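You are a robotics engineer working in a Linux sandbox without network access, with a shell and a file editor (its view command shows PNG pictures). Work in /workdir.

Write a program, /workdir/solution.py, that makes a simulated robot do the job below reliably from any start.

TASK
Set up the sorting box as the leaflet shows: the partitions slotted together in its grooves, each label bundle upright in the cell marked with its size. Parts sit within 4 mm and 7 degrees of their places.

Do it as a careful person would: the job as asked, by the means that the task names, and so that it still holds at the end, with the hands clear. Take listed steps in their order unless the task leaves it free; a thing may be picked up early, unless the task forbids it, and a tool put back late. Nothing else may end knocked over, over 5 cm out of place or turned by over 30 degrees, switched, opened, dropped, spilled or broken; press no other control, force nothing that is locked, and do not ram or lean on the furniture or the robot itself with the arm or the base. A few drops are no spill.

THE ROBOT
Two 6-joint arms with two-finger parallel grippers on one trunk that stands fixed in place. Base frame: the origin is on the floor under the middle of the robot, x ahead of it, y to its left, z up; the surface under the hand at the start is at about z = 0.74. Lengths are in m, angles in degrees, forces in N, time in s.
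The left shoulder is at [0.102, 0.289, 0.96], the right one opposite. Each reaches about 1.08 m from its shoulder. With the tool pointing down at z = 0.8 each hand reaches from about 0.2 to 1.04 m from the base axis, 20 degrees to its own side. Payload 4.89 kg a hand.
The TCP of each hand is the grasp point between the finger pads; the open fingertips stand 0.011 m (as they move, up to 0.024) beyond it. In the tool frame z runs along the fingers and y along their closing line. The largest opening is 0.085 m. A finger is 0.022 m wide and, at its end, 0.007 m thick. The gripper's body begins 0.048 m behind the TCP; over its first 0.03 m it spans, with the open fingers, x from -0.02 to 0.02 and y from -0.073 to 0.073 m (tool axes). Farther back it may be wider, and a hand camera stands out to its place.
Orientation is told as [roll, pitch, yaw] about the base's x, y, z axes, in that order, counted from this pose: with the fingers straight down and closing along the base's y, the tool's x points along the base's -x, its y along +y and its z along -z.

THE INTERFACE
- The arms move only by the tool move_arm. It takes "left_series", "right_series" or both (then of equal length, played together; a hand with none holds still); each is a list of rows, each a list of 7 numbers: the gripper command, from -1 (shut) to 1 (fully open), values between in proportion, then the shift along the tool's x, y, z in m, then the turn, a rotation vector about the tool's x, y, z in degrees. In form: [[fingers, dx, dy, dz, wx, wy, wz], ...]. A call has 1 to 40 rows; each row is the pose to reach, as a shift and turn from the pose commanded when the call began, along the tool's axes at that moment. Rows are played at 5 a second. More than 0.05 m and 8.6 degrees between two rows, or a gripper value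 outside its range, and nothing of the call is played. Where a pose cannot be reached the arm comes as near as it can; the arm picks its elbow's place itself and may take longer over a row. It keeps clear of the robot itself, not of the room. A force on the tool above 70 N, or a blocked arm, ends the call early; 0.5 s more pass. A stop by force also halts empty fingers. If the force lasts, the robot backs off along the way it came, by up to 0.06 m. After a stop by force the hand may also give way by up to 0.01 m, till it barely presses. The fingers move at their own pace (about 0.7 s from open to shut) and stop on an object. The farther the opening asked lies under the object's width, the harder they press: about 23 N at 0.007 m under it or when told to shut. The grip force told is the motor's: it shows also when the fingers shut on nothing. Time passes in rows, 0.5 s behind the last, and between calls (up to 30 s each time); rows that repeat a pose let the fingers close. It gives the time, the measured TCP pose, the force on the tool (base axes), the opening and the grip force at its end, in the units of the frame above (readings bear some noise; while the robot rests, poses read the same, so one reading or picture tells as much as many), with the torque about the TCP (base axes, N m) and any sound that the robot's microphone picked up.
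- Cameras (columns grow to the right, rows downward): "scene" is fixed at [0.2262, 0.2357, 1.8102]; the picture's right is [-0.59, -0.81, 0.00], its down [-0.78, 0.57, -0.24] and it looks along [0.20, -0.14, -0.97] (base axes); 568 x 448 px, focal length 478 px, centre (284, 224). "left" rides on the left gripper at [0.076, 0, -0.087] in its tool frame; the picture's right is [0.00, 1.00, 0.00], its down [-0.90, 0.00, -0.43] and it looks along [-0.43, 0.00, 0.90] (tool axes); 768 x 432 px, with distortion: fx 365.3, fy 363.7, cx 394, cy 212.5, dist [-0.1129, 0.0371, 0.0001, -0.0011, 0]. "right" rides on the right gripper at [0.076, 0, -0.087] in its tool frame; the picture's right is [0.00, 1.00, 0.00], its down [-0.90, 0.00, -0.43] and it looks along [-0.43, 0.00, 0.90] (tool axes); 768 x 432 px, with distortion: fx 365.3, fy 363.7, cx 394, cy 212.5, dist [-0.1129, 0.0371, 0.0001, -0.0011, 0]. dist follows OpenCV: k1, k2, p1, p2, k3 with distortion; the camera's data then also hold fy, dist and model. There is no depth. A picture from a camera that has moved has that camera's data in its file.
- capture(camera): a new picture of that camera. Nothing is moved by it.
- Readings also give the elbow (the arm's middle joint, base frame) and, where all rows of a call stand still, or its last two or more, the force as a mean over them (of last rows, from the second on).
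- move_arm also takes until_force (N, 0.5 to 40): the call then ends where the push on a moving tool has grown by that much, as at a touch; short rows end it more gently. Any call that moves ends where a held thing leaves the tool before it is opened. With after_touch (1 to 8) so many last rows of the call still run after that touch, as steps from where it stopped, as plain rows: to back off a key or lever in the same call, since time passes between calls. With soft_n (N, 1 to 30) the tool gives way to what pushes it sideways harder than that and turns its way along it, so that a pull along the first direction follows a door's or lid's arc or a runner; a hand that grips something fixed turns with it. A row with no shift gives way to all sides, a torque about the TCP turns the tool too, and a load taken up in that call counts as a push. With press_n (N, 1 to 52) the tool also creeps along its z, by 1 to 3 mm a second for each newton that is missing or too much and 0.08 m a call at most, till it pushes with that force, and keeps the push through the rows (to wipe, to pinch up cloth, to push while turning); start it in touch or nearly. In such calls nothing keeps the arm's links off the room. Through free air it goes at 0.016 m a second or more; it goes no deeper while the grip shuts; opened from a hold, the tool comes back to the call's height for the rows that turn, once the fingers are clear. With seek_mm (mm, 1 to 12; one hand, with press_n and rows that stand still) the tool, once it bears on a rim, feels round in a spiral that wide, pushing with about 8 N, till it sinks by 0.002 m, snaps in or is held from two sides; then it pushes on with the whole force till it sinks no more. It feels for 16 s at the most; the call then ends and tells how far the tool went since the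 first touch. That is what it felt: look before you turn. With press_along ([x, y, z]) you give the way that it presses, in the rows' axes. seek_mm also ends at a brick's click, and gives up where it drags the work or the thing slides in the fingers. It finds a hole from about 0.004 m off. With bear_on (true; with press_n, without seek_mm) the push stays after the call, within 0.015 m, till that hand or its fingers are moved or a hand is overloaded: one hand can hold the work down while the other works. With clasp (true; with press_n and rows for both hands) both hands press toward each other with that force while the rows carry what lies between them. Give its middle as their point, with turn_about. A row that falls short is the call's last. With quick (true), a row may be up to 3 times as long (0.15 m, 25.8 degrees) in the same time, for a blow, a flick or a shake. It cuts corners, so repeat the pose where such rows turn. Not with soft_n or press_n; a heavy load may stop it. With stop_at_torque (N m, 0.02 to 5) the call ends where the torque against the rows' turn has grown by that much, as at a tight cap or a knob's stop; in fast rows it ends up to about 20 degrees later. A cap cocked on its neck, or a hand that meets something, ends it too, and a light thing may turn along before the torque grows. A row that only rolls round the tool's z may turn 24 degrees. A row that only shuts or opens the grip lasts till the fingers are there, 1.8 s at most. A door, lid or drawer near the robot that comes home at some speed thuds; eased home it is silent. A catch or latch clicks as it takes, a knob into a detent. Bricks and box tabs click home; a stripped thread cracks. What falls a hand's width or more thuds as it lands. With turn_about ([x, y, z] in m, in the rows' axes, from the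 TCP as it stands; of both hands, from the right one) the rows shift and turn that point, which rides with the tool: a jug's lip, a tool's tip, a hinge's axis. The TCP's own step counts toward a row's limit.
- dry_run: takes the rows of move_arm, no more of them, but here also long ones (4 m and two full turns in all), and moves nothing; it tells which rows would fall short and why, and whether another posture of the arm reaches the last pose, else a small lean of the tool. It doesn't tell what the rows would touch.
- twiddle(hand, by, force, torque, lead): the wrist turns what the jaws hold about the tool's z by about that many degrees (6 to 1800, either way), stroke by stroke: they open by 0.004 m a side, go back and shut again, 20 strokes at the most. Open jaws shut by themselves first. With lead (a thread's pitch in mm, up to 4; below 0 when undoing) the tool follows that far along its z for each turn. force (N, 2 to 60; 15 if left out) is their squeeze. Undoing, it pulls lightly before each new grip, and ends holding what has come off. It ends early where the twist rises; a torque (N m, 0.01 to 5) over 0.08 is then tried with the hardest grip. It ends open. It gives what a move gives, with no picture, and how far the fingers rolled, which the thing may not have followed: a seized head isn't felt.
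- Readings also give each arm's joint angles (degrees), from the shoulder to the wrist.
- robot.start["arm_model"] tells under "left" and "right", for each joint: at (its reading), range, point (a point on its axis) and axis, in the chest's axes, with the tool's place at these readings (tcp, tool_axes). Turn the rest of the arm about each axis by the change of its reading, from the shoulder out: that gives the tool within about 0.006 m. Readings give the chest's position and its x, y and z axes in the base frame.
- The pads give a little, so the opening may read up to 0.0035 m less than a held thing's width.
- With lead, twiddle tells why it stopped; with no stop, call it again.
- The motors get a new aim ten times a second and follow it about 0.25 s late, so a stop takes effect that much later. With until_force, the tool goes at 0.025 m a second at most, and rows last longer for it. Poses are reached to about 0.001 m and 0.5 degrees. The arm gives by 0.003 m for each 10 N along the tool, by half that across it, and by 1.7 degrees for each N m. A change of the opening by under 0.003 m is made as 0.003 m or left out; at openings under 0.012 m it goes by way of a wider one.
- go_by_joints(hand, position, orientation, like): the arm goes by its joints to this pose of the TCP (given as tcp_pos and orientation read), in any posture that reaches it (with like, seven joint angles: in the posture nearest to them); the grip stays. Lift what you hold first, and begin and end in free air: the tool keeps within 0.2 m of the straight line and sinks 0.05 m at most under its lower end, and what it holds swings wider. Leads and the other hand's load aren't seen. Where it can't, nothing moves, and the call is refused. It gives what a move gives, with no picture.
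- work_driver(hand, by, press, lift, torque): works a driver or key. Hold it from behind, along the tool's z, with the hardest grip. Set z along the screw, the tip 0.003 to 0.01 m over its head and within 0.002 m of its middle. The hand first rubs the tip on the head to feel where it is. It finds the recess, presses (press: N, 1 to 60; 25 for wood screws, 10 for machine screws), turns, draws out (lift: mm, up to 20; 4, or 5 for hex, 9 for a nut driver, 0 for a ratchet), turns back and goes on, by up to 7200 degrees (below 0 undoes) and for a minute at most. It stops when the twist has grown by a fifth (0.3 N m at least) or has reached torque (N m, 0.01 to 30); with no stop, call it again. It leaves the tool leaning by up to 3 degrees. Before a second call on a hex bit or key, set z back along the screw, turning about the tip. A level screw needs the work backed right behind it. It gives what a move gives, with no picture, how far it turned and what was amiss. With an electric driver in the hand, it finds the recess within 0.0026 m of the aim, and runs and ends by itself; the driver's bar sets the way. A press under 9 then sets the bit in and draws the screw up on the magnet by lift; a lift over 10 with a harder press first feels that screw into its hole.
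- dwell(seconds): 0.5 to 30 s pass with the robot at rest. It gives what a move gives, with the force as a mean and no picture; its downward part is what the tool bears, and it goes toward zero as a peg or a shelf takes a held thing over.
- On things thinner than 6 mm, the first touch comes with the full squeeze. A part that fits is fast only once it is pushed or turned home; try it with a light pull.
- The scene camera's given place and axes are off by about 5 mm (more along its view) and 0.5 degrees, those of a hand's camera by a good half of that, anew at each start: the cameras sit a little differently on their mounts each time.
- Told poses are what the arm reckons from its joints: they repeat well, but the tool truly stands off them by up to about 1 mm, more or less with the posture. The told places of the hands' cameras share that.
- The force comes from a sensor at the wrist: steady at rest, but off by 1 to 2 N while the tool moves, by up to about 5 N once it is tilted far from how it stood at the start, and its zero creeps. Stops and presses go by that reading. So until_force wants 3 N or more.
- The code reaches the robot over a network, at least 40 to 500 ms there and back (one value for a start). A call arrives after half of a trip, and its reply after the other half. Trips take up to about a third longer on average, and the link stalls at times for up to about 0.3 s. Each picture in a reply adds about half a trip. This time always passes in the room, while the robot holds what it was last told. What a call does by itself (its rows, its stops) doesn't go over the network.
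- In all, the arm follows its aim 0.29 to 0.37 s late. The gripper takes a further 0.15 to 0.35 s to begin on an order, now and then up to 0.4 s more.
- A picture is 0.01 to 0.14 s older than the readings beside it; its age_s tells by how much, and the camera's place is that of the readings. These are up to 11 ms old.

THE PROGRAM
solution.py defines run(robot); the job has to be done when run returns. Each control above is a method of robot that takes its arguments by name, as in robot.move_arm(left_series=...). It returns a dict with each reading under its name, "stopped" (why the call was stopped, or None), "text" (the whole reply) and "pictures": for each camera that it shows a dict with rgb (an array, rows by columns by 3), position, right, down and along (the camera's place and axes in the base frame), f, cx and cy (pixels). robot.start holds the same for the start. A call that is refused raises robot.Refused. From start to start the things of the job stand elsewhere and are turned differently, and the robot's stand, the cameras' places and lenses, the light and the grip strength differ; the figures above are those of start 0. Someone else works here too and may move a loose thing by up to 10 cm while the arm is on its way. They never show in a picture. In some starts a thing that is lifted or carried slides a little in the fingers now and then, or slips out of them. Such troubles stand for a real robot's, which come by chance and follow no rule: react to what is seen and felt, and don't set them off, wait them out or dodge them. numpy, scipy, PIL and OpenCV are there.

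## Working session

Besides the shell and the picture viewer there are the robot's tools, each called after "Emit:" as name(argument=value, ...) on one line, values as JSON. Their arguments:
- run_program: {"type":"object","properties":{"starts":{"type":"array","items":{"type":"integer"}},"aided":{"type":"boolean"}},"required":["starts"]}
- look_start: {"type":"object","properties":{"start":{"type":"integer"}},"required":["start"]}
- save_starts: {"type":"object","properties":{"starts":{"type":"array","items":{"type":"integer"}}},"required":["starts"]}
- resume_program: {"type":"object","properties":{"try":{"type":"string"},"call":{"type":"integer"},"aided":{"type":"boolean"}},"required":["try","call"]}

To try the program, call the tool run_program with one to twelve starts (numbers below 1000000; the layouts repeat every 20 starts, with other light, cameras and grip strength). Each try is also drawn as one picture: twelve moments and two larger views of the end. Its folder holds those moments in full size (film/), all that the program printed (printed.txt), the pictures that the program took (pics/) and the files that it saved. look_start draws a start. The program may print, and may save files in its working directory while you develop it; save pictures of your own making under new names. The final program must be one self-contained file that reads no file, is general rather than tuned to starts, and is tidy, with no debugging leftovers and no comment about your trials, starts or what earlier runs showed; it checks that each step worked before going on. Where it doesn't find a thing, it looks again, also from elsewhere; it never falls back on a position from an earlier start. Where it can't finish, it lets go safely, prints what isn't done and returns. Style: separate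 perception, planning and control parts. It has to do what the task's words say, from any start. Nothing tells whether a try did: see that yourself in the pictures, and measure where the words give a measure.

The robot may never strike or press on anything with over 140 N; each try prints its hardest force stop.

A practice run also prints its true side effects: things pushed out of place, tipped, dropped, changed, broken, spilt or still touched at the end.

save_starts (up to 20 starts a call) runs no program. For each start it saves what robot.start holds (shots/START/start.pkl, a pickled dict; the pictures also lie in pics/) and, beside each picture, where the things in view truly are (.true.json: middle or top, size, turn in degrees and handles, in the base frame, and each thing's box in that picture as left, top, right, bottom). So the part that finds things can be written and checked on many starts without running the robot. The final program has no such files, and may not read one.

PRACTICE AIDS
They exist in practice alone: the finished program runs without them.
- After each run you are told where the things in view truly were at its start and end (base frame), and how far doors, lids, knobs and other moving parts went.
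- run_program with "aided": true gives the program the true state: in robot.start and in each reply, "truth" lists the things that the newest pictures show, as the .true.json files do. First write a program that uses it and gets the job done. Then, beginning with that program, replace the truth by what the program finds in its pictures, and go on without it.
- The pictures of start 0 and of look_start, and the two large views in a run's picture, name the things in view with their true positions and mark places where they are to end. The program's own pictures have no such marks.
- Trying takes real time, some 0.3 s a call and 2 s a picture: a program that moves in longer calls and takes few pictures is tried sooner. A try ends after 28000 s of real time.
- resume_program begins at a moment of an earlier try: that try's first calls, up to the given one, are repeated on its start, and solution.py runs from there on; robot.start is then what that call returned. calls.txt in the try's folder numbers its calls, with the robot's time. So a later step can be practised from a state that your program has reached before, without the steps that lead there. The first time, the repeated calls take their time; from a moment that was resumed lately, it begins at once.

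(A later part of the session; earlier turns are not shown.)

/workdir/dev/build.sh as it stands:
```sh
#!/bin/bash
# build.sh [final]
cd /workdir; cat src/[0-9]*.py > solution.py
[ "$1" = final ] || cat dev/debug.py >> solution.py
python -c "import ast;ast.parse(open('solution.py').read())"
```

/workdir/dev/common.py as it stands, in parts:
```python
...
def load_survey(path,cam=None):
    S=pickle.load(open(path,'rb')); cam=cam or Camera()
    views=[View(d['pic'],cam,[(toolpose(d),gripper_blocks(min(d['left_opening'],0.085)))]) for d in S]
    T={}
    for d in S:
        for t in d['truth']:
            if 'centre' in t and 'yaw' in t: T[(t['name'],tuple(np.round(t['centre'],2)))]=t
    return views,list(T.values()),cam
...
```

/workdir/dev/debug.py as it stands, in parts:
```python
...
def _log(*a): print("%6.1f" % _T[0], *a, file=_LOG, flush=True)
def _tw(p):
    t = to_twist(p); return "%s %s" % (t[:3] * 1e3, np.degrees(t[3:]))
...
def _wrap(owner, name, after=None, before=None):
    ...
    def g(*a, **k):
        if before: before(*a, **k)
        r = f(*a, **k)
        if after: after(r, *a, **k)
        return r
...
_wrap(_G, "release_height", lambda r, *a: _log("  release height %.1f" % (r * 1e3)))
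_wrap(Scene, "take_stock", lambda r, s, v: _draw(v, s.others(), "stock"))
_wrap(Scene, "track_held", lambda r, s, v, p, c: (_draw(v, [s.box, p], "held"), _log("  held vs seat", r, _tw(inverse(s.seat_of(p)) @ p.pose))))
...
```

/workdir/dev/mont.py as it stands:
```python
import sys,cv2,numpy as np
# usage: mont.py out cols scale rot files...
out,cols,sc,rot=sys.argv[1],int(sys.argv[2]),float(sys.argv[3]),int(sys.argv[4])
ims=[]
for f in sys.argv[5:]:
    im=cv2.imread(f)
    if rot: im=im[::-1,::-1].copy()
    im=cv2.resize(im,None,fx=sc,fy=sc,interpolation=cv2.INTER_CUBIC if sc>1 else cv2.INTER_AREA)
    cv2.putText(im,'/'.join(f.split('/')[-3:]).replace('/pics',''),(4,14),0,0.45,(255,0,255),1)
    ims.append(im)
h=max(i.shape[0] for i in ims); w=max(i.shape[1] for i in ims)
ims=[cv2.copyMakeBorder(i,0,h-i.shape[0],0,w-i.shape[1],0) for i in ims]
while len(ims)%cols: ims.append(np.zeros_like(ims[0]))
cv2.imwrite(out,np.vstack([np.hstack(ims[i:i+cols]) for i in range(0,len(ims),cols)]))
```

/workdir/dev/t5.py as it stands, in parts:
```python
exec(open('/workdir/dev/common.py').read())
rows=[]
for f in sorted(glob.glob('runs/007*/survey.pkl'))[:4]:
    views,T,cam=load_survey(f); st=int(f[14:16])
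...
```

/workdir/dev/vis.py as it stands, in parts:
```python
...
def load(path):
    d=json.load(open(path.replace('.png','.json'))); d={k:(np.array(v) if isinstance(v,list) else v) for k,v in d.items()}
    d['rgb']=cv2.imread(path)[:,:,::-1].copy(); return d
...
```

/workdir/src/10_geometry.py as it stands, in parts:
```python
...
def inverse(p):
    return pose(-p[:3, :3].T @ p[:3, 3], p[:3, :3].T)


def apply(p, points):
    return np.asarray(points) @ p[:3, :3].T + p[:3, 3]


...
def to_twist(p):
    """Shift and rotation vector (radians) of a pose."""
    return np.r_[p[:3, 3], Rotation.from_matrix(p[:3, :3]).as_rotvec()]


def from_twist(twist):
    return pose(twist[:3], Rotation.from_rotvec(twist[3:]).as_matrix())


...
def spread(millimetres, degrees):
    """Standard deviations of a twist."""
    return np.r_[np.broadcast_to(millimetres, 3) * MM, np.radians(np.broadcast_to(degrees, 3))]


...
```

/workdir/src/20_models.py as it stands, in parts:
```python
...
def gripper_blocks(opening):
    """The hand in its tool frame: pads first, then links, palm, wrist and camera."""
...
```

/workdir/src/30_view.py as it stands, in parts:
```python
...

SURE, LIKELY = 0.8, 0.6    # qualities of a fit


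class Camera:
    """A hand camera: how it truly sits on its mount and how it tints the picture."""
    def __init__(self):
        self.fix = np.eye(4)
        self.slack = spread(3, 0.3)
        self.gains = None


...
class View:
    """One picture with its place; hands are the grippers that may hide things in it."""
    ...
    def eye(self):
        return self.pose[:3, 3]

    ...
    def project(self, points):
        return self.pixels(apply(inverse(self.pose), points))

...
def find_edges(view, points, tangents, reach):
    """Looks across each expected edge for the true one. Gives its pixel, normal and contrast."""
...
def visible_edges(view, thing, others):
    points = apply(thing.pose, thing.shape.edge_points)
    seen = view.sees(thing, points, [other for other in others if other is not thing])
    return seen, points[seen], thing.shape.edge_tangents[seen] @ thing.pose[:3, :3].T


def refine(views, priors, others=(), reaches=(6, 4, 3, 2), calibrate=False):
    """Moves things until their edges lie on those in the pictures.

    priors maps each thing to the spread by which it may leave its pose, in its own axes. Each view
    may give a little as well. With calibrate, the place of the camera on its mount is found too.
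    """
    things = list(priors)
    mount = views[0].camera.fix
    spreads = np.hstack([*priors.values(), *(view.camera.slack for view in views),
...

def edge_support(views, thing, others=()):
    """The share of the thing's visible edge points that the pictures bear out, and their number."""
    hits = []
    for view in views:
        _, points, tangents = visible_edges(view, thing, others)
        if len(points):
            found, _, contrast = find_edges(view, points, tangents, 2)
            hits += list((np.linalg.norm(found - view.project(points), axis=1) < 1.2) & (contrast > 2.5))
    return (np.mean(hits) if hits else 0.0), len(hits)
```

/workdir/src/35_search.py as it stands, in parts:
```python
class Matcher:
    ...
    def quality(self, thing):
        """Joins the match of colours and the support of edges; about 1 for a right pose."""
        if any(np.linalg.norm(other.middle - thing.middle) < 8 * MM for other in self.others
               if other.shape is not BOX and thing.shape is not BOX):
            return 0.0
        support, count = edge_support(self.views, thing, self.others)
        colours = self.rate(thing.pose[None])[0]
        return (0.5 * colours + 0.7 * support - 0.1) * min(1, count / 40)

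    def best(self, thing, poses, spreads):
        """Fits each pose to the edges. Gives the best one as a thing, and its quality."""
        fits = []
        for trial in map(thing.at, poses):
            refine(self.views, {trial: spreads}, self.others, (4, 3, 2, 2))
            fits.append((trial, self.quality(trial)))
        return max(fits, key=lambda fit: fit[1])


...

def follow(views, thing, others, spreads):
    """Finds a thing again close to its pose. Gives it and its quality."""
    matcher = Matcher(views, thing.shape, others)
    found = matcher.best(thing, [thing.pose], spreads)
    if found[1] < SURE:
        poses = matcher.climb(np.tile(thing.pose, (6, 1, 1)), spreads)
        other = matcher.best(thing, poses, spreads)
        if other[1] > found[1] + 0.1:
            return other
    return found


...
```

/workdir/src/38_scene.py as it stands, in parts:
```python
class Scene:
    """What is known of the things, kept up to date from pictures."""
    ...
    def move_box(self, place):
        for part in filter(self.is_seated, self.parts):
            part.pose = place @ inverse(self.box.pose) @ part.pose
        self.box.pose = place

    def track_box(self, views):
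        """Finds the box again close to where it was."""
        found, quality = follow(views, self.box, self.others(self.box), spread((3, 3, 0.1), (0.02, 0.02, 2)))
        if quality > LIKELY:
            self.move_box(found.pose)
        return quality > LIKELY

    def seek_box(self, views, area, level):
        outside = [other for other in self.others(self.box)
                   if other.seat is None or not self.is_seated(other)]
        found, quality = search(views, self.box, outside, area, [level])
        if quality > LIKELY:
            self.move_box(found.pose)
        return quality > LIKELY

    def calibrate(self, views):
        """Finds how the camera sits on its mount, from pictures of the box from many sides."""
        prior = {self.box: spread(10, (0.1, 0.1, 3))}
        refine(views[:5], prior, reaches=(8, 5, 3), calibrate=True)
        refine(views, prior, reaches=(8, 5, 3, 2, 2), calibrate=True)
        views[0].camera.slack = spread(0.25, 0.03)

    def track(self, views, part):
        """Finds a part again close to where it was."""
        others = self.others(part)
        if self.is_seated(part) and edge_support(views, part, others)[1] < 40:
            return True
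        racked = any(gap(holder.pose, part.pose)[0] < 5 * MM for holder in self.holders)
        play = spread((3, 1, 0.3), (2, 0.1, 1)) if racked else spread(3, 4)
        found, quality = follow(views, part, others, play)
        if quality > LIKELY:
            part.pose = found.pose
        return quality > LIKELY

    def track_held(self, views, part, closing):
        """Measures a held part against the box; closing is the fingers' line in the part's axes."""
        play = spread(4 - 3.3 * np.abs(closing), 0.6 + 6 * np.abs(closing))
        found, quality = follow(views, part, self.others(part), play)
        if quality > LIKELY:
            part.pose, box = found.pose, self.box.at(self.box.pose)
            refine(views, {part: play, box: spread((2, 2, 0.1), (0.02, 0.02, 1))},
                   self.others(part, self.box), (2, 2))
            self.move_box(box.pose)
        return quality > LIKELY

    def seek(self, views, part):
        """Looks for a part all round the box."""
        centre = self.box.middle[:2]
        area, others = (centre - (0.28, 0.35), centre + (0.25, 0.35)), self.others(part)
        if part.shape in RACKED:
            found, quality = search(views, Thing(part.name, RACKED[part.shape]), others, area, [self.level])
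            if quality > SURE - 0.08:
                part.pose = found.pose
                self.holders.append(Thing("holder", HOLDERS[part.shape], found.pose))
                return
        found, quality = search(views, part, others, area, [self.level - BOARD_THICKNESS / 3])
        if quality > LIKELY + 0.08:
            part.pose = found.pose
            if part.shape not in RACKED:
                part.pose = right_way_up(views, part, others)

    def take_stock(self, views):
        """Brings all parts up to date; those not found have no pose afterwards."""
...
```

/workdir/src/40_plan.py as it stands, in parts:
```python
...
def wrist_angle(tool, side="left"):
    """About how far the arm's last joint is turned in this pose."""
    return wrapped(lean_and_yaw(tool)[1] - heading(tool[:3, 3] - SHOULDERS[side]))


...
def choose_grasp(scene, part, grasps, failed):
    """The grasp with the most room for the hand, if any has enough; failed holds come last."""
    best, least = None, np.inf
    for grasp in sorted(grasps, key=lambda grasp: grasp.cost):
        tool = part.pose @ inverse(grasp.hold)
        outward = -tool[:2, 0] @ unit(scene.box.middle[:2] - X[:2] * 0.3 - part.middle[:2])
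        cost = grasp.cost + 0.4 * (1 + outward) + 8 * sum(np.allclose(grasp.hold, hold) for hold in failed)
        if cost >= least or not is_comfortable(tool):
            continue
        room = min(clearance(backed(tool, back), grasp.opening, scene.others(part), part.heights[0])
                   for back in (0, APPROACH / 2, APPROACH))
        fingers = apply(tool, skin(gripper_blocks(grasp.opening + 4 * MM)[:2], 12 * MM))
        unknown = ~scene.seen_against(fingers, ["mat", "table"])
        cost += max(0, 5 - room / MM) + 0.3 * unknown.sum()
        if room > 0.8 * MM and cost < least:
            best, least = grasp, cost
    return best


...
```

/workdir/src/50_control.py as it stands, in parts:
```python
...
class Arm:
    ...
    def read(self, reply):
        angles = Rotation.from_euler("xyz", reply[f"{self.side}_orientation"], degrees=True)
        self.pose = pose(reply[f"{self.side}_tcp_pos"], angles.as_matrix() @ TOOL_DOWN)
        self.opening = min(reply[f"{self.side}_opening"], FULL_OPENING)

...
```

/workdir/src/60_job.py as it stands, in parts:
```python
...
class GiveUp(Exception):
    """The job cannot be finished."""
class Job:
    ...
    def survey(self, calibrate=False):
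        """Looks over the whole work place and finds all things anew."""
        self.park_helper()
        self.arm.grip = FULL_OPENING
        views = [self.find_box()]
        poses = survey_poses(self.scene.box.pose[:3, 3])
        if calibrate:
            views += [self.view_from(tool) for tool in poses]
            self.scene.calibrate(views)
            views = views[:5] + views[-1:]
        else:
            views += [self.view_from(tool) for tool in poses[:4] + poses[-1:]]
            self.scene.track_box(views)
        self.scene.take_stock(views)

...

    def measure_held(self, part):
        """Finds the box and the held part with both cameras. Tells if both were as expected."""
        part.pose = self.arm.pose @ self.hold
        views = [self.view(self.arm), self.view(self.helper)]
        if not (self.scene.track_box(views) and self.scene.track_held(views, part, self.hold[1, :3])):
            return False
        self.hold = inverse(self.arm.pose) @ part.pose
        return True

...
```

View /workdir/runs/008_start27/film.png

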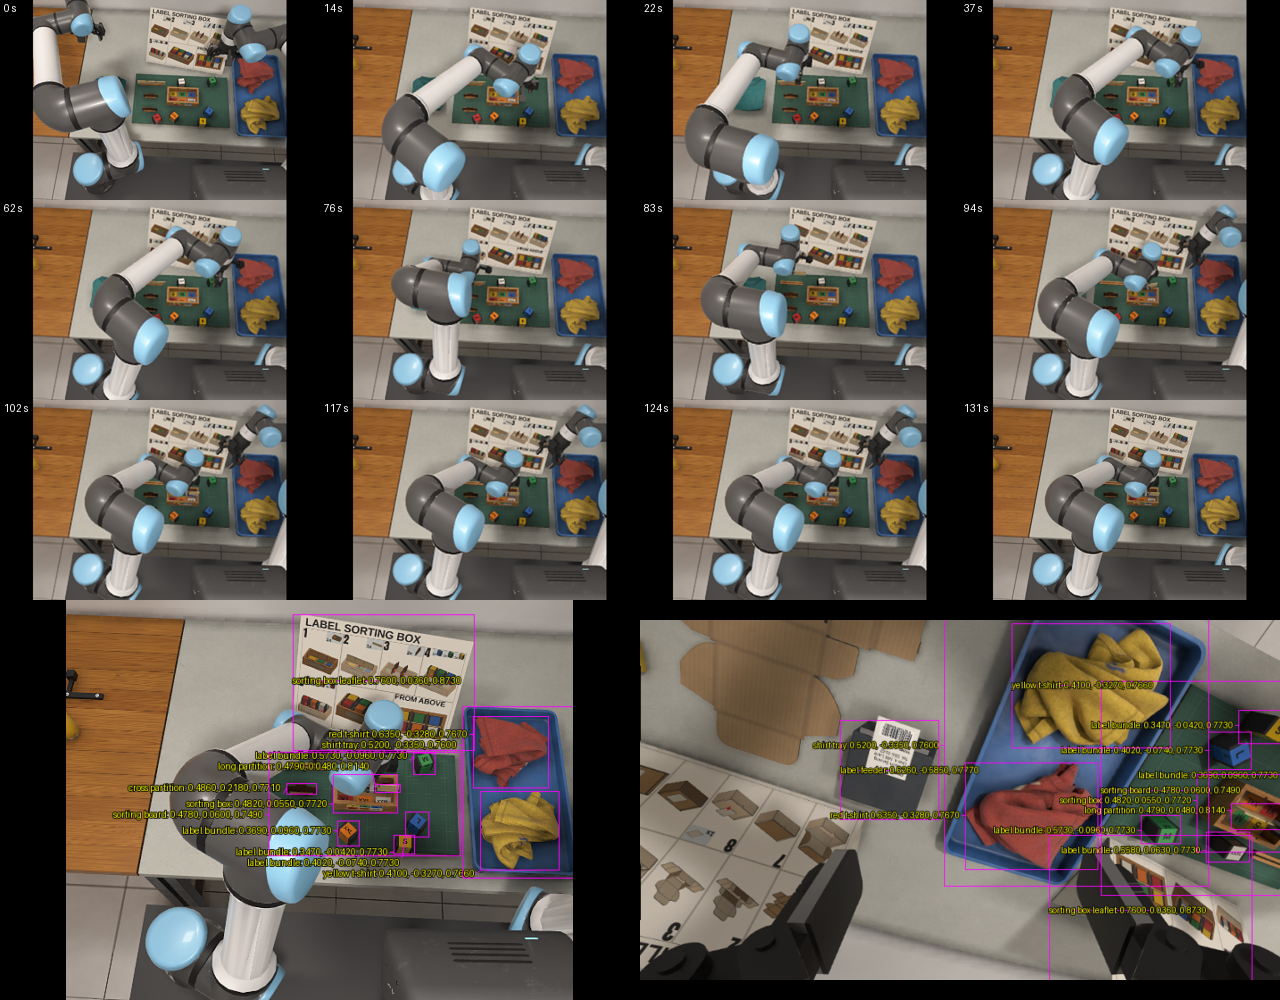

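View /workdir/runs/008_start27/dbg_001_stock.jpg

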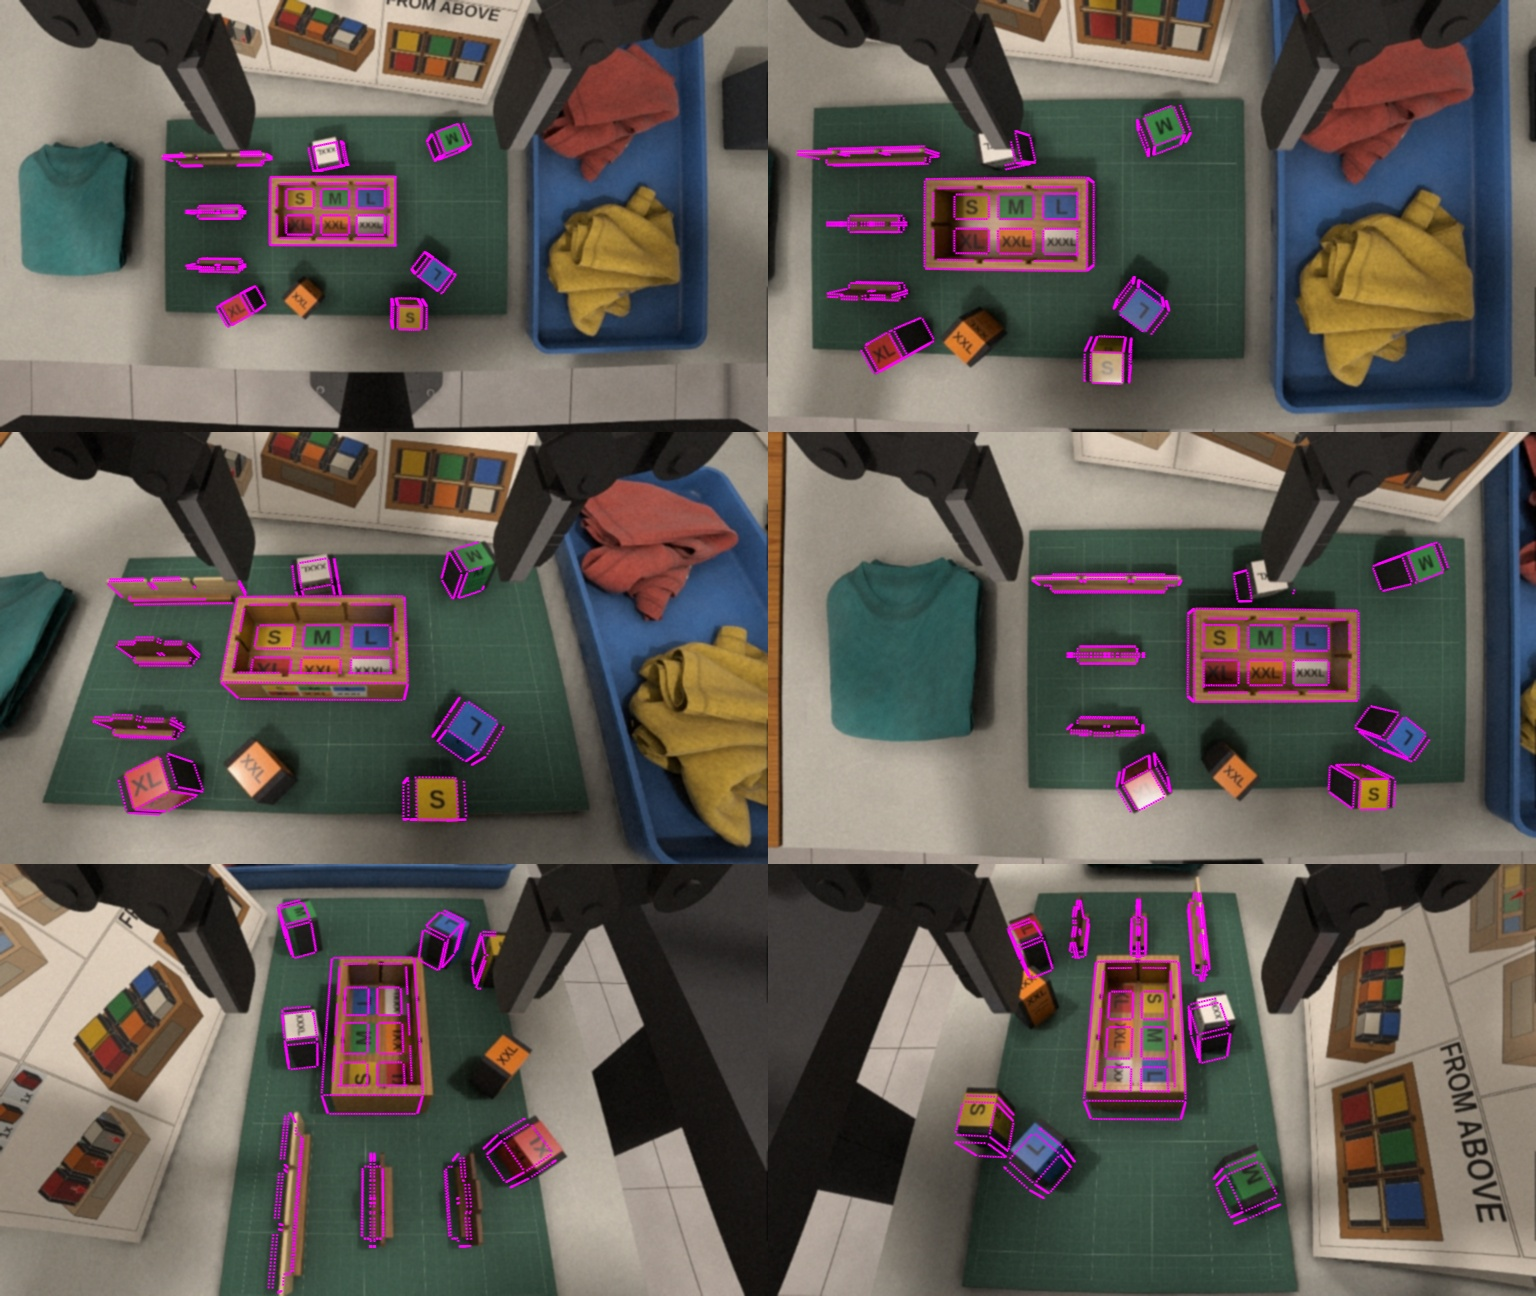

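```bash
cd /workdir && python dev/mont.py tmp/m.png 1 1.2 0 runs/008_start27/dbg_003_held.jpg runs/008_start27/dbg_005_held.jpg
```

```text
(no output)
```

View /workdir/tmp/m.png

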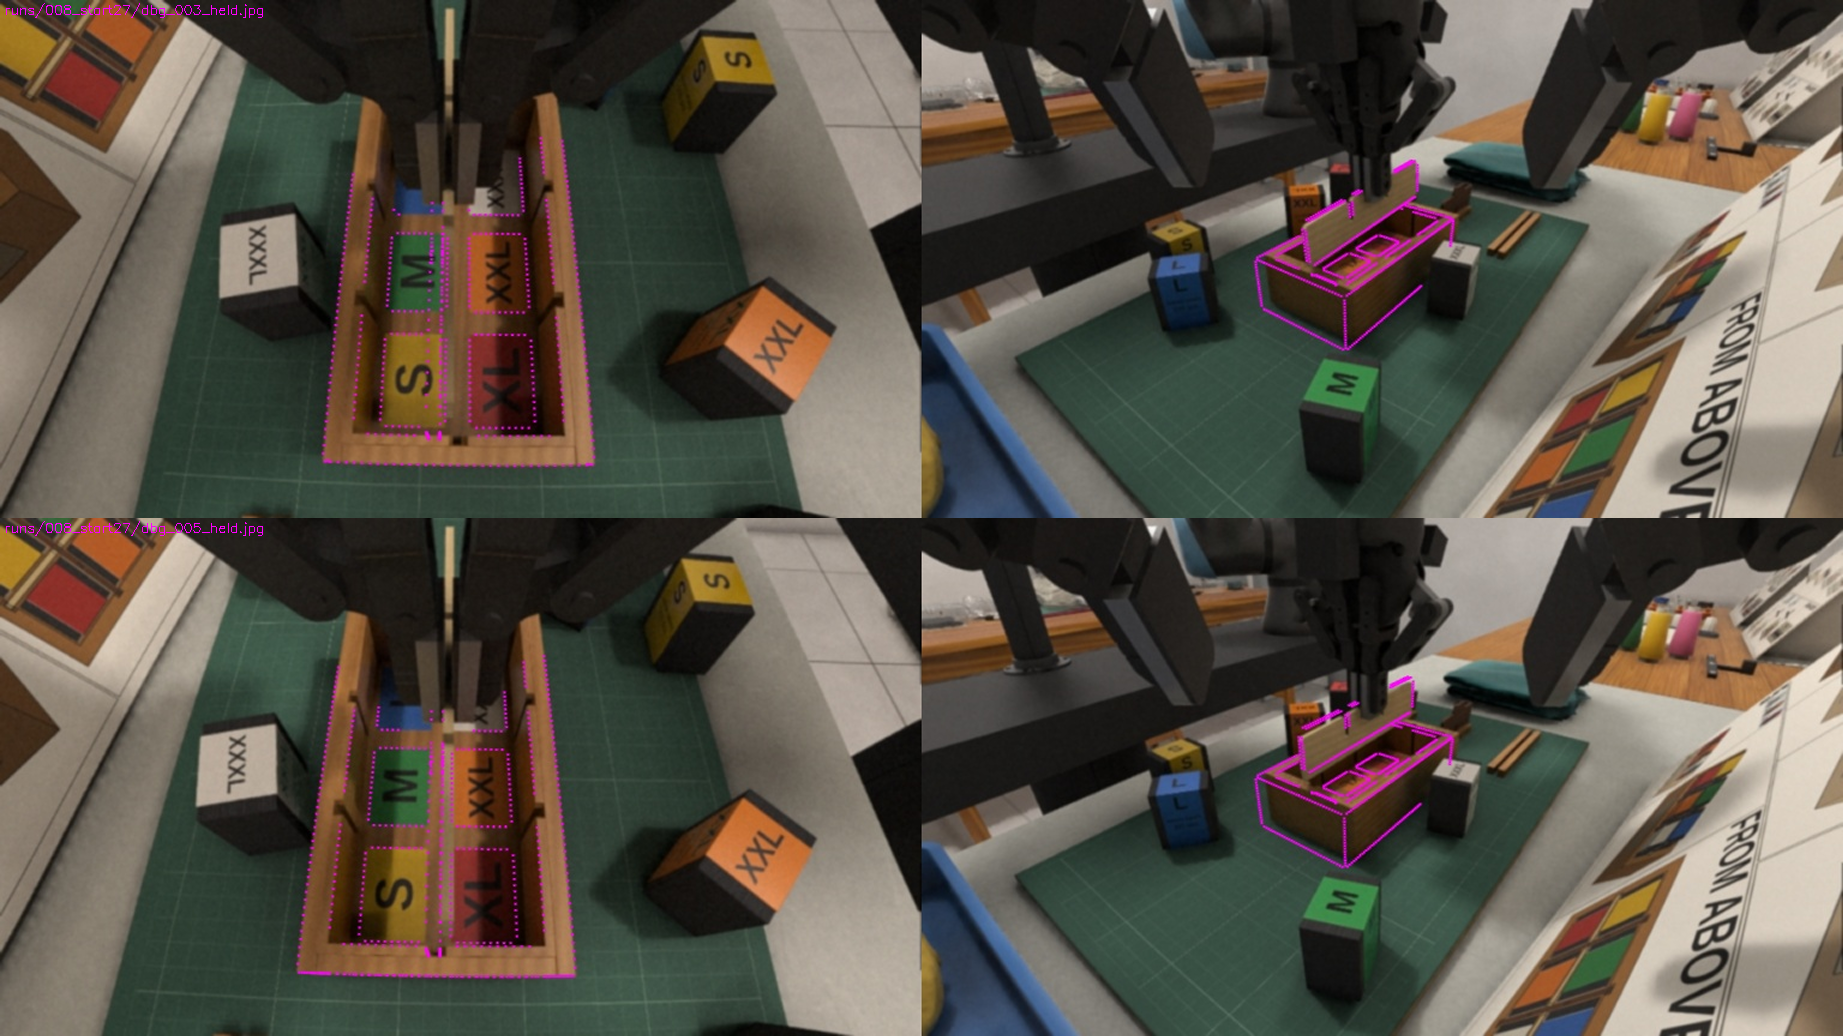

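```bash
cd /workdir && python - <<'E'
p='/workdir/src/30_view.py'; t=open(p).read()
a=t.index('def refine('); b=t.index('def edge_support(')
t=t[:a]+'''def refine(views, priors, others=(), reaches=(4, 3, 2, 2), slack=FIRM, mount_slack=FIRM):
    """Moves things until their edges lie on those in the pictures.

    priors maps each thing to the spread by which it may leave its pose, in its own axes. With
    slack each view may give a little as well, and with mount_slack the camera on its mount.
    """
    things, camera = list(priors), views[0].camera
    spreads = np.hstack([*priors.values(), *[slack] * len(views), mount_slack])
    state = np.zeros((len(spreads) // 6, 6))
    starts, mount = [thing.pose for thing in things], camera.fix
    offsets = [inverse(view.told @ view.camera.fix) @ view.pose if slack is FIRM else np.eye(4)
               for view in views]

    def settle():
        for thing, start, twist in zip(things, starts, state):
            thing.pose = start @ from_twist(twist)
        camera.fix = mount @ from_twist(state[-1])
        for view, offset, twist in zip(views, offsets, state[len(things):]):
            view.pose = view.told @ view.camera.fix @ offset @ from_twist(twist)

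    for reach in reaches:
        matches = []
        for (i, thing), (j, view) in itertools.product(enumerate(things), enumerate(views)):
            seen, points, tangents = visible_edges(view, thing, [*things, *others])
            if len(points):
                matches.append((i, j, thing.shape.edge_points[seen],
                                *find_edges(view, points, tangents, reach)))
        for _ in range(3):
            settle()
            normal, pull = np.diag(spreads ** -2.0), -state.ravel() / spreads ** 2
            for i, j, local, found, across, contrast in matches:
                view, points = views[j], apply(things[i].pose, local)
                error = ((view.project(points) - found) * across).sum(1)
                slope = np.stack([((view.project(points + d * 1e-5) - found) * across).sum(1) - error
                                  for d in (X, Y, Z)], 1) / 1e-5
                jacobian = np.zeros((len(points), len(state), 6))
                for k, frame, sign in ((i, things[i].pose, 1), (len(things) + j, view.pose, -1),
                                       (-1, view.pose, -1)):
                    direction = slope @ frame[:3, :3]
                    lever = apply(inverse(frame), points)
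                    jacobian[:, k] = sign * np.hstack([direction, np.cross(lever, direction)])
                jacobian = jacobian.reshape(len(points), -1)
                scale = max(0.25 * reach, np.median(np.abs(error)))
                weight = np.clip((contrast - 1.5) / 8, 0, 1) / (1 + (error / scale) ** 2)
                normal += jacobian.T @ (jacobian * weight[:, None])
                pull -= jacobian.T @ (error * weight)
            scaled = np.linalg.solve(normal * np.outer(spreads, spreads), pull * spreads)
            state += (scaled * spreads).reshape(-1, 6)
        settle()


'''+t[b:]
t=t.replace('''SURE, LIKELY = 0.8, 0.6    # qualities of a fit
''','''SURE, LIKELY = 0.8, 0.6    # qualities of a fit
FIRM, ARM_SLACK, MOUNT_SLACK = spread(1e-4, 1e-5), spread(0.25, 0.03), spread(3, 0.3)
''')
t=t.replace('''        self.slack = spread(3, 0.3)
''','''        self.calibrated = False
''')
open(p,'w').write(t)
p='/workdir/src/35_search.py'; t=open(p).read()
t=t.replace("self.others, (4, 3, 2, 2))","self.others)")
open(p,'w').write(t)
p='/workdir/src/38_scene.py'; t=open(p).read()
a=t.index('    def calibrate('); b=t.index('    def track(self')
t=t[:a]+'''    def calibrate(self, views):
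        """Finds how a camera sits on its mount from pictures of the box. Tells if that worked.

        Pictures from many sides also tell where the box is; a single one takes that as known.
        """
        others, aligned = self.others(self.box), []
        for view in views:
            found, quality = follow([view], self.box, others, spread(6, (0.3, 0.3, 0.6)), 0.95)
            if quality > LIKELY:
                view.pose = self.box.pose @ inverse(found.pose) @ view.pose
                aligned.append(view)
        if len(aligned) > len(views) / 2:
            prior = spread(10, (0.1, 0.1, 3)) if len(views) > 1 else FIRM
            refine(aligned, {self.box: prior}, others, (3, 3, 2, 2), ARM_SLACK, MOUNT_SLACK)
            views[0].camera.calibrated = edge_support(aligned, self.box, others)[0] > SURE
        for view in views:
            if view not in aligned:
                view.pose = view.told @ view.camera.fix
        return views[0].camera.calibrated

'''+t[b:]
t=t.replace('''        found, quality = follow(views, self.box, self.others(self.box), spread((3, 3, 0.1), (0.02, 0.02, 2)))
        if quality > LIKELY:
            self.move_box(found.pose)''','''        play, others = spread((3, 3, 0.05), (0.02, 0.02, 2)), self.others(self.box)
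        found, quality = follow(views, self.box, others, play)
        if quality > LIKELY:
            refine(views, {found: play}, others, (2, 2), ARM_SLACK)
            self.move_box(found.pose)''')
a=t.index('    def track_held('); b=t.index('    def seek(self')
t=t[:a]+'''    def track_held(self, views, part, closing):
        """Finds a held part, which can only slide between the pads; closing is in the part's axes."""
        play = spread(4 - 3.85 * np.abs(closing), 0.1 + 5 * np.abs(closing))
        found, quality = follow(views, part, self.others(part), play)
        if quality > LIKELY:
            part.pose = found.pose
        return quality > LIKELY

'''+t[b:]
open(p,'w').write(t)
p='/workdir/src/35_search.py'; t=open(p).read()
t=t.replace("def follow(views, thing, others, spreads):","def follow(views, thing, others, spreads, enough=SURE):").replace("    if found[1] < SURE:\n        poses","    if found[1] < enough:\n        poses")
open(p,'w').write(t)
p='/workdir/src/60_job.py'; t=open(p).read()
t=t.replace('''            self.scene.calibrate(views)
''','''            if not self.scene.calibrate(views):
                raise GiveUp("the box is not seen well enough")
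''')
t=t.replace('''        views = [self.view(self.arm), self.view(self.helper)]
        if not (self.scene.track_box(views) and self.scene.track_held(views, part, self.hold[1, :3])):
            return False
''','''        views = self.view_box()
        if not (views and self.scene.track_held(views, part, self.hold[1, :3])):
            return False
''')
t=t.replace('''    def measure_held(''','''    def view_box(self):
        """Pictures of both cameras, or none if they do not show the box where it was."""
        views = [self.view(self.arm), self.view(self.helper)]
        if not self.helper.camera.calibrated:
            if not (self.scene.track_box(views[:1]) and self.scene.calibrate(views[1:])):
                return []
        return views if self.scene.track_box(views) else []

    def measure_held(''')
t=t.replace('''                views = [self.view(self.arm), self.view(self.helper)]
                if not (self.scene.track_box(views) and self.scene.track(views, part)):''','''                views = self.view_box()
                if not (views and self.scene.track(views, part)):''')
open(p,'w').write(t)
p='/workdir/src/40_plan.py'; t=open(p).read()
t=t.replace("cost = grasp.cost + 0.4 * (1 + outward) + 8 *","cost = grasp.cost + 0.3 * (1 + outward) + abs(wrist_angle(tool)) / 150\n        cost += 8 *")
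open(p,'w').write(t)
p='/workdir/dev/debug.py'; t=open(p).read()
t=t.replace('''_wrap(Scene, "take_stock"''','''_wrap(Scene, "calibrate", lambda r, s, v: _log("  calibrate", r, "fix", _tw(v[0].camera.fix), "box", _tw(s.box.pose), edge_support(v, s.box, s.others(s.box))))
_wrap(Scene, "take_stock"''')
open(p,'w').write(t)
E
cat >> dev/common.py <<'E'
import json
def load_run(path,cams=None):
    """-> dict call number -> View"""
    cams=cams or {'left':Camera(),'right':Camera()}; out={}
    class Lazy(dict):
        def __missing__(s,n):
            c=caps[n]; f=f"{path}/pics/{n:03d}_{c['side']}"
            pic=json.load(open(f+'.json')); pic['rgb']=cv2.imread(f+'.png')[:,:,::-1]
            s[n]=View(pic,cams[c['side']],[(p,gripper_blocks(o)) for p,o in c['hands']]); s[n].tool=c['hands'][0][0]; return s[n]
    caps={c['n']:c for c in pickle.load(open(path+'/caps.pkl','rb'))}
    return Lazy(),list(caps),cams
def tw(p):
    t=to_twist(p); return "%s %s"%(t[:3]*1e3,np.degrees(t[3:]))
E
cat runs/008_start27/pics/003_left.json; cat > dev/t6.py <<'E'
exec(open('/workdir/dev/common.py').read())
sets=[load_survey(f)[0] for f in sorted(glob.glob('runs/007*/survey.pkl'))]
V,ns,cams=load_run('runs/008_start27'); sets.append([V[n] for n in ns[:9]])
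for views in sets:
    s=Scene(); t0=time.time()
    s.seek_box(views[:1],([0.2,-0.4],[0.8,0.4]),0.749); b0=s.box.pose
    ok=s.calibrate(views); print(ok,tw(b0),tw(s.box.pose),tw(views[0].camera.fix),np.round([edge_support([v],s.box)[0] for v in views],2),round(time.time()-t0,1))
s.take_stock(views[:5]+views[-1:])
for p in s.parts: print(p.name,p.pose is not None and tw(p.pose))
E
python dev/t6.py
```

```text
cat: runs/008_start27/pics/003_left.json: No such file or directory
Traceback (most recent call last):
  File "/workdir/dev/t6.py", line 3, in <module>
    V,ns,cams=load_run('runs/008_start27'); sets.append([V[n] for n in ns[:9]])
                                                         ~^^^
  File "<string>", line 29, in __missing__
FileNotFoundError: [Errno 2] No such file or directory: 'runs/008_start27/pics/003_left.json'
```

```bash
cd /workdir && ls runs/008_start27/pics | head -30 | tr '\n' ' '; head -8 runs/008_start27/calls.txt; cat runs/008_start27/pics/$(ls runs/008_start27/pics | grep left.json | sed -n 2p)
```

```text
000_left.json 000_left.png 000_right.json 000_right.png 000_scene.json 000_scene.png 004_left.json 004_left.png 006_left.json 006_left.png 009_left.json 009_left.png 011_left.json 011_left.png 014_left.json 014_left.png 016_left.json 016_left.png 019_left.json 019_left.png 021_left.json 021_left.png 024_left.json 024_left.png 028_left.json 028_left.png 031_left.json 031_left.png 045_left.json 045_left.png 1 3.5 s move_arm
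2 8.1 s move_arm
3 8.5 s capture
4 11.7 s move_arm
5 12.0 s capture
6 14.3 s move_arm
7 14.6 s capture
8 17.5 s move_arm
{"position": [0.4712, -0.0002, 1.2498], "right": [0.0034, 1.0, 0.0027], "down": [1.0, -0.0034, 0.0107], "along": [0.0107, 0.0026, -1.0], "f": 365.3, "cx": 394.0, "cy": 212.5, "fy": 363.7, "dist": [-0.1129, 0.0371, 0.0001, -0.0011, 0], "model": "radial", "age_s": 0.034}
```

```bash
cd /workdir && python - <<'E'
p='/workdir/dev/common.py'; t=open(p).read()
t=t.replace('''f=f"{path}/pics/{n:03d}_{c['side']}"''','''f=sorted((g[:-5] for g in glob.glob(path+'/pics/*.json') if '/000_' not in g and 'true' not in g),key=lambda g:int(g.split('/')[-1].split('_')[0]))[list(caps).index(n)]''')
open(p,'w').write(t)
E
python dev/t6.py
```

```text
True [533.5    2.19 748.19] [  0.19  -0.14 -89.98] [530.41   3.69 749.85] [  0.04  -0.21 -89.98] [ 0.85 -3.11 -1.29] [ 0.    0.04 -0.01] [0.96 0.98 1.   0.98 1.   0.99 0.99 1.   0.95] 3.1
True [426.46 -94.02 747.27] [ -0.15   0.06 -90.23] [429.56 -95.17 749.42] [  0.04   0.07 -90.  ] [-1.75  1.69 -3.65] [-0.12  0.12 -0.26] [0.97 0.99 0.95 1.   0.99 1.   0.99 1.   0.98] 2.6
True [432.08   3.34 747.37] [  0.04  -0.1  -89.69] [429.22   4.39 749.57] [  0.06  -0.04 -89.96] [ 0.26 -1.87 -4.33] [0.12 0.04 0.21] [0.95 0.99 1.   0.99 1.   0.99 0.98 0.99 0.96] 2.9
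True [481.77 100.73 748.79] [  0.07   0.08 -89.82] [481.08 104.37 748.79] [ -0.    -0.05 -89.92] [ 1.43 -0.07  1.67] [0.07 0.28 0.07] [0.91 0.98 0.94 0.98 0.99 0.99 0.94 1.   0.93] 4.1
True [433.49   4.24 748.18] [  0.05  -0.03 -89.8 ] [431.     5.28 748.66] [  0.03  -0.09 -89.99] [ 0.65 -2.93 -1.2 ] [-0.04 -0.01  0.11] [0.92 0.99 0.96 1.   1.   0.99 0.99 1.   0.95] 3.2
True [430.87   4.19 749.14] [  0.16  -0.11 -90.13] [430.02   5.82 748.84] [  0.04   0.04 -90.01] [ 2.08 -0.29  1.23] [ 0.08 -0.03 -0.13] [0.96 1.   1.   0.99 1.   1.   1.   1.   0.97] 2.7
True [486.43  52.42 747.  ] [ -0.11  -0.04 -90.22] [481.65  54.37 747.99] [  0.02  -0.1  -90.07] [-0.49 -4.83 -3.74] [-0.01  0.24 -0.15] [0.98 0.96 0.95 0.99 1.   0.99 0.96 0.91 0.96] 3.3
long partition [557.23 217.64 747.89] [-0.36 -0.12 89.91]
left cross partition [406.61 217.74 748.1 ] [-0.02 -0.11 90.05]
right cross partition [481.75 217.43 748.58] [-0.03 -0.17 89.93]
bundle S [346.21 -43.56 771.55] [-0.    0.18 88.84]
bundle M [573.69 -96.85 772.07] [ -0.63  -0.31 110.95]
bundle L [401.33 -75.68 771.79] [-0.31 -0.04 53.03]
bundle XL [354.71 178.76 771.61] [ -0.17  -0.06 118.95]
bundle XXL [367.56  94.53 771.72] [-0.02 -0.06 46.4 ]
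bundle XXXL [558.09  62.18 771.91] [ -1.2   -0.73 100.89]
```

```bash
cd /workdir && dev/build.sh
```

```text
(no output)
```

Emit:
run_program(starts=[27])

```text
start 27: the program ran to its end; ended at 108 s after 36 calls; force stops 0; side effects: sort long is still touched; picture: runs/009_start27/film.png
truly, at the start (base frame, m): long partition middle [0.555, 0.218, 0.766], turned -90.0 degrees; cross partition middle [0.48, 0.218, 0.77], turned -90.0 degrees; cross partition middle [0.405, 0.218, 0.77], turned -90.0 degrees; label bundle middle [0.345, -0.043, 0.773], turned -91.0 degrees; label bundle middle [0.572, -0.096, 0.773], turned 111.0 degrees; label bundle middle [0.4, -0.075, 0.773], turned 53.0 degrees; label bundle middle [0.353, 0.179, 0.773], turned -61.0 degrees; label bundle middle [0.366, 0.095, 0.773], turned -133.0 degrees; label bundle middle [0.556, 0.063, 0.773], turned 101.0 degrees; folded teal t-shirt middle [0.485, 0.436, 0.77], turned -89.0 degrees; sorting box middle [0.48, 0.055, 0.772], turned -90.0 degrees; sorting box leaflet middle [0.76, 0.036, 0.873], turned -98.0 degrees; folded teal t-shirt middle [0.491, 0.441, 0.75], turned -91.0 degrees; sorting board middle [0.475, 0.06, 0.749], turned -90.0 degrees; red t-shirt middle [0.635, -0.328, 0.767], its own corners (two of the hem, then the upper outer ends) [[0.724, -0.308, 0.746], [0.654, -0.249, 0.759], [0.58, -0.24, 0.755], [0.67, -0.429, 0.745]], the middle of its top edge [0.528, -0.295, 0.758], 24% lying open; shirt tray middle [0.52, -0.335, 0.76], turned -90.0 degrees
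truly, at the end (base frame, m): long partition middle [0.481, 0.056, 0.824], turned 90.0 degrees; cross partition middle [0.48, 0.218, 0.77], turned -90.0 degrees; label bundle middle [0.345, -0.043, 0.773], turned -91.0 degrees; label bundle middle [0.572, -0.096, 0.773], turned 111.0 degrees; label bundle middle [0.4, -0.075, 0.773], turned 53.0 degrees; label bundle middle [0.353, 0.179, 0.773], turned -61.0 degrees; label bundle middle [0.366, 0.095, 0.773], turned -133.0 degrees; label bundle middle [0.556, 0.063, 0.773], turned 101.0 degrees; sorting box middle [0.48, 0.055, 0.772], turned -90.0 degrees; sorting board middle [0.475, 0.06, 0.749], turned -90.0 degrees; sorting box leaflet middle [0.76, 0.036, 0.873], turned -98.0 degrees; yellow t-shirt middle [0.41, -0.327, 0.766], its own corners (two of the hem, then the upper outer ends) [[0.466, -0.282, 0.76], [0.463, -0.314, 0.745], [0.407, -0.299, 0.745], [0.464, -0.431, 0.745]], the middle of its top edge [0.376, -0.343, 0.748], 23% lying open; label feeder middle [0.626, -0.585, 0.777], turned -90.0 degrees; shirt tray middle [0.52, -0.335, 0.76], turned -90.0 degrees; red t-shirt middle [0.635, -0.328, 0.767], its own corners (two of the hem, then the upper outer ends) [[0.724, -0.308, 0.746], [0.654, -0.249, 0.759], [0.58, -0.24, 0.755], [0.67, -0.429, 0.745]], the middle of its top edge [0.528, -0.295, 0.758], 24% lying open
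Not done: the long partition does not go in
calls 36 pics 13 cpu 29
```

```bash
cd /workdir && d=$(ls -d runs/*_start27 | tail -1); grep -v capture $d/log.txt | cut -c1-170 | sed -n '20,110p'
```

```text
  37.1    follow box q1.00 [-8.1 -4.1 -0.2] [ 0.3  0.4 -0.1]
  37.1    follow box q1.00 [-7.5 -3.4 -0.6] [ 0.2  0.3 -0.1]
  37.1   calibrate True fix [-0.2 -4.7 -4.1] [-0.   0.2 -0.2] box [481.6  54.4 748.3] [ -0.1  -0.1 -90.1] (np.float64(0.9651525658807212), 5768)
  37.1    search bundle S q0.92 [346.3 -43.6 772.1] [-0.2  0.3 88.9]
  37.1    search bundle M q1.03 [573.7 -96.8 772.5] [ -0.6  -0.2 111. ]
  37.1    search bundle L q1.01 [401.4 -75.6 772.2] [-0.3 -0.1 53.2]
  37.1    search bundle XL q0.94 [354.6 178.8 771.9] [ -0.1   0.1 119.1]
  37.1    search bundle XXL q0.93 [367.5  94.6 772. ] [ 0.  -0.  46.3]
  37.1    search bundle XXXL q0.95 [558.1  62.3 772.3] [ -1.   -0.6 101. ]
  37.1    search long partition q0.97 [557.  217.8 748.1] [ 0.1  0.1 89.9]
  37.1    search left cross partition q0.95 [406.6 217.8 748.5] [ 0.1  0.1 90.2]
  37.1    search right cross partition q0.91 [481.7 217.8 748.5] [ 0.2 -0.1 89.9]
  37.1  < survey None
  37.1 > install long partition
  64.9      #20 r rows 3 at [ 500.  -499.9 1149.5] off [-0.   0.1  0.5] [ 0.1  0.2 -0.1] op 85.0 F [-0.2  0.5  0.2] j7 -48  
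  64.9   grasp long partition ('[ 0.   0.  44.4] [  0. 180.   0.]', 0.003, 0.023, 0.0)
  64.9 > look_closely long partition
  68.7      #21 l rows 13 at [557.3 217.7 888.4] off [-0.2 -0.1 -0.1] [-0.2  0.1 -0.1] op 85.0 F [-0.6 -0.1  0.2] j7 18  
  72.9      #23 l rows 13 at [557.1 217.5 888.3] off [ 0.3 -0.   0. ] [-0.1 -0.1  0.2] op 85.0 F [-0.7  0.4  0.1] j7 98  
  72.9    follow long partition q1.07 [-0.2  0.3  0.1] [ 0.2 -0.   0.1]
  72.9   track long partition True seated False [163.3 -74.8 -11.9] [ 0.4 -0.1  0.1]
  72.9  < look_closely True
  72.9   grasp long partition ('[ 0.   0.  44.4] [  0. 180.   0.]', 0.003, 0.023, 0.0)
  72.9 > pick long partition
  77.0      #25 l rows 6 at [556.8 217.3 827.6] off [ 0.3  0.5 -0.1] [ 0.1 -0.1 -0.2] op 22.8 F [-0.2  0.2  0.7] j7 98  
  80.1      #26 l rows 11 feel at [557.3 217.4 792.2] off [ 0.2 -0.3  0.3] [ 0.1 -0.1 -0.2] op 22.8 F [-0.6 -0.1 -0.1] j7 98  
  82.7      #27 l rows 5 at [556.8 217.4 792.2] off [0.2 0.3 0.3] [-0.  -0.1 -0.1] op 2.7 F [-2.8  0.2  0. ] j7 98  
  85.0      #28 l rows 7 at [556.9 217.4 813. ] off [ 0.1  0.1 -0.6] [ 0.2 -0.1 -0.2] op 2.7 F [-0.1  0.2 -0.5] j7 98  
  87.2      #29 l rows 6 at [556.8 217.6 888.7] off [-0.1  0.2 -0.4] [ 0.1 -0.1 -0.1] op 2.7 F [-0.1  0.2 -0.8] j7 98  
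  87.2  < pick True
  87.2 > insert long partition
  92.2      #30 r rows 20 at [ 607.5 -123.3  931.1] off [-0.4 -0.4 -0.2] [0.  0.1 0.3] op 85.0 F [0.3 0.1 1.5] j7 -126  
  97.4      #31 l rows 21 at [488.2  68.1 888.3] off [0.2 0.2 0. ] [ 0.2 -0.3 -0.1] op 2.7 F [-0.2  0.3 -0.5] j7 -48  
  99.4      #32 l rows 5 at [481.2  54.  864.8] off [ 0.4 -0.4 -0.2] [-0.2 -0.1  0. ] op 2.7 F [-0.5  0.4  0. ] j7 -62  
 101.7      #33 l rows 7 feel at [481.4  53.9 853.1] off [ 0.3 -0.2 -0.5] [-0.2 -0.1  0. ] op 2.7 F [-0.2  0.1  0.3] j7 -62  
 101.7    follow box q1.04 [-0.   0.2  0. ] [ 0.  0. -0.]
 101.7    follow box q0.55 [1.8 0.9 4.2] [-0.1  0.1 -0.3]
 101.7   calibrate False fix [-0. -0.  0.] [ 0. -0. -0.] box [481.8  54.5 748.3] [ -0.1  -0.1 -90.1] (np.float64(0.4346846846846847), 444)
 101.7  < insert False
 108.4      #36 r rows 20 at [ 500.  -499.8 1149.8] off [-0.1  0.2  0.2] [ 0.  -0.1 -0. ] op 85.0 F [-0.3  0.2 -0.3] j7 -48  
```

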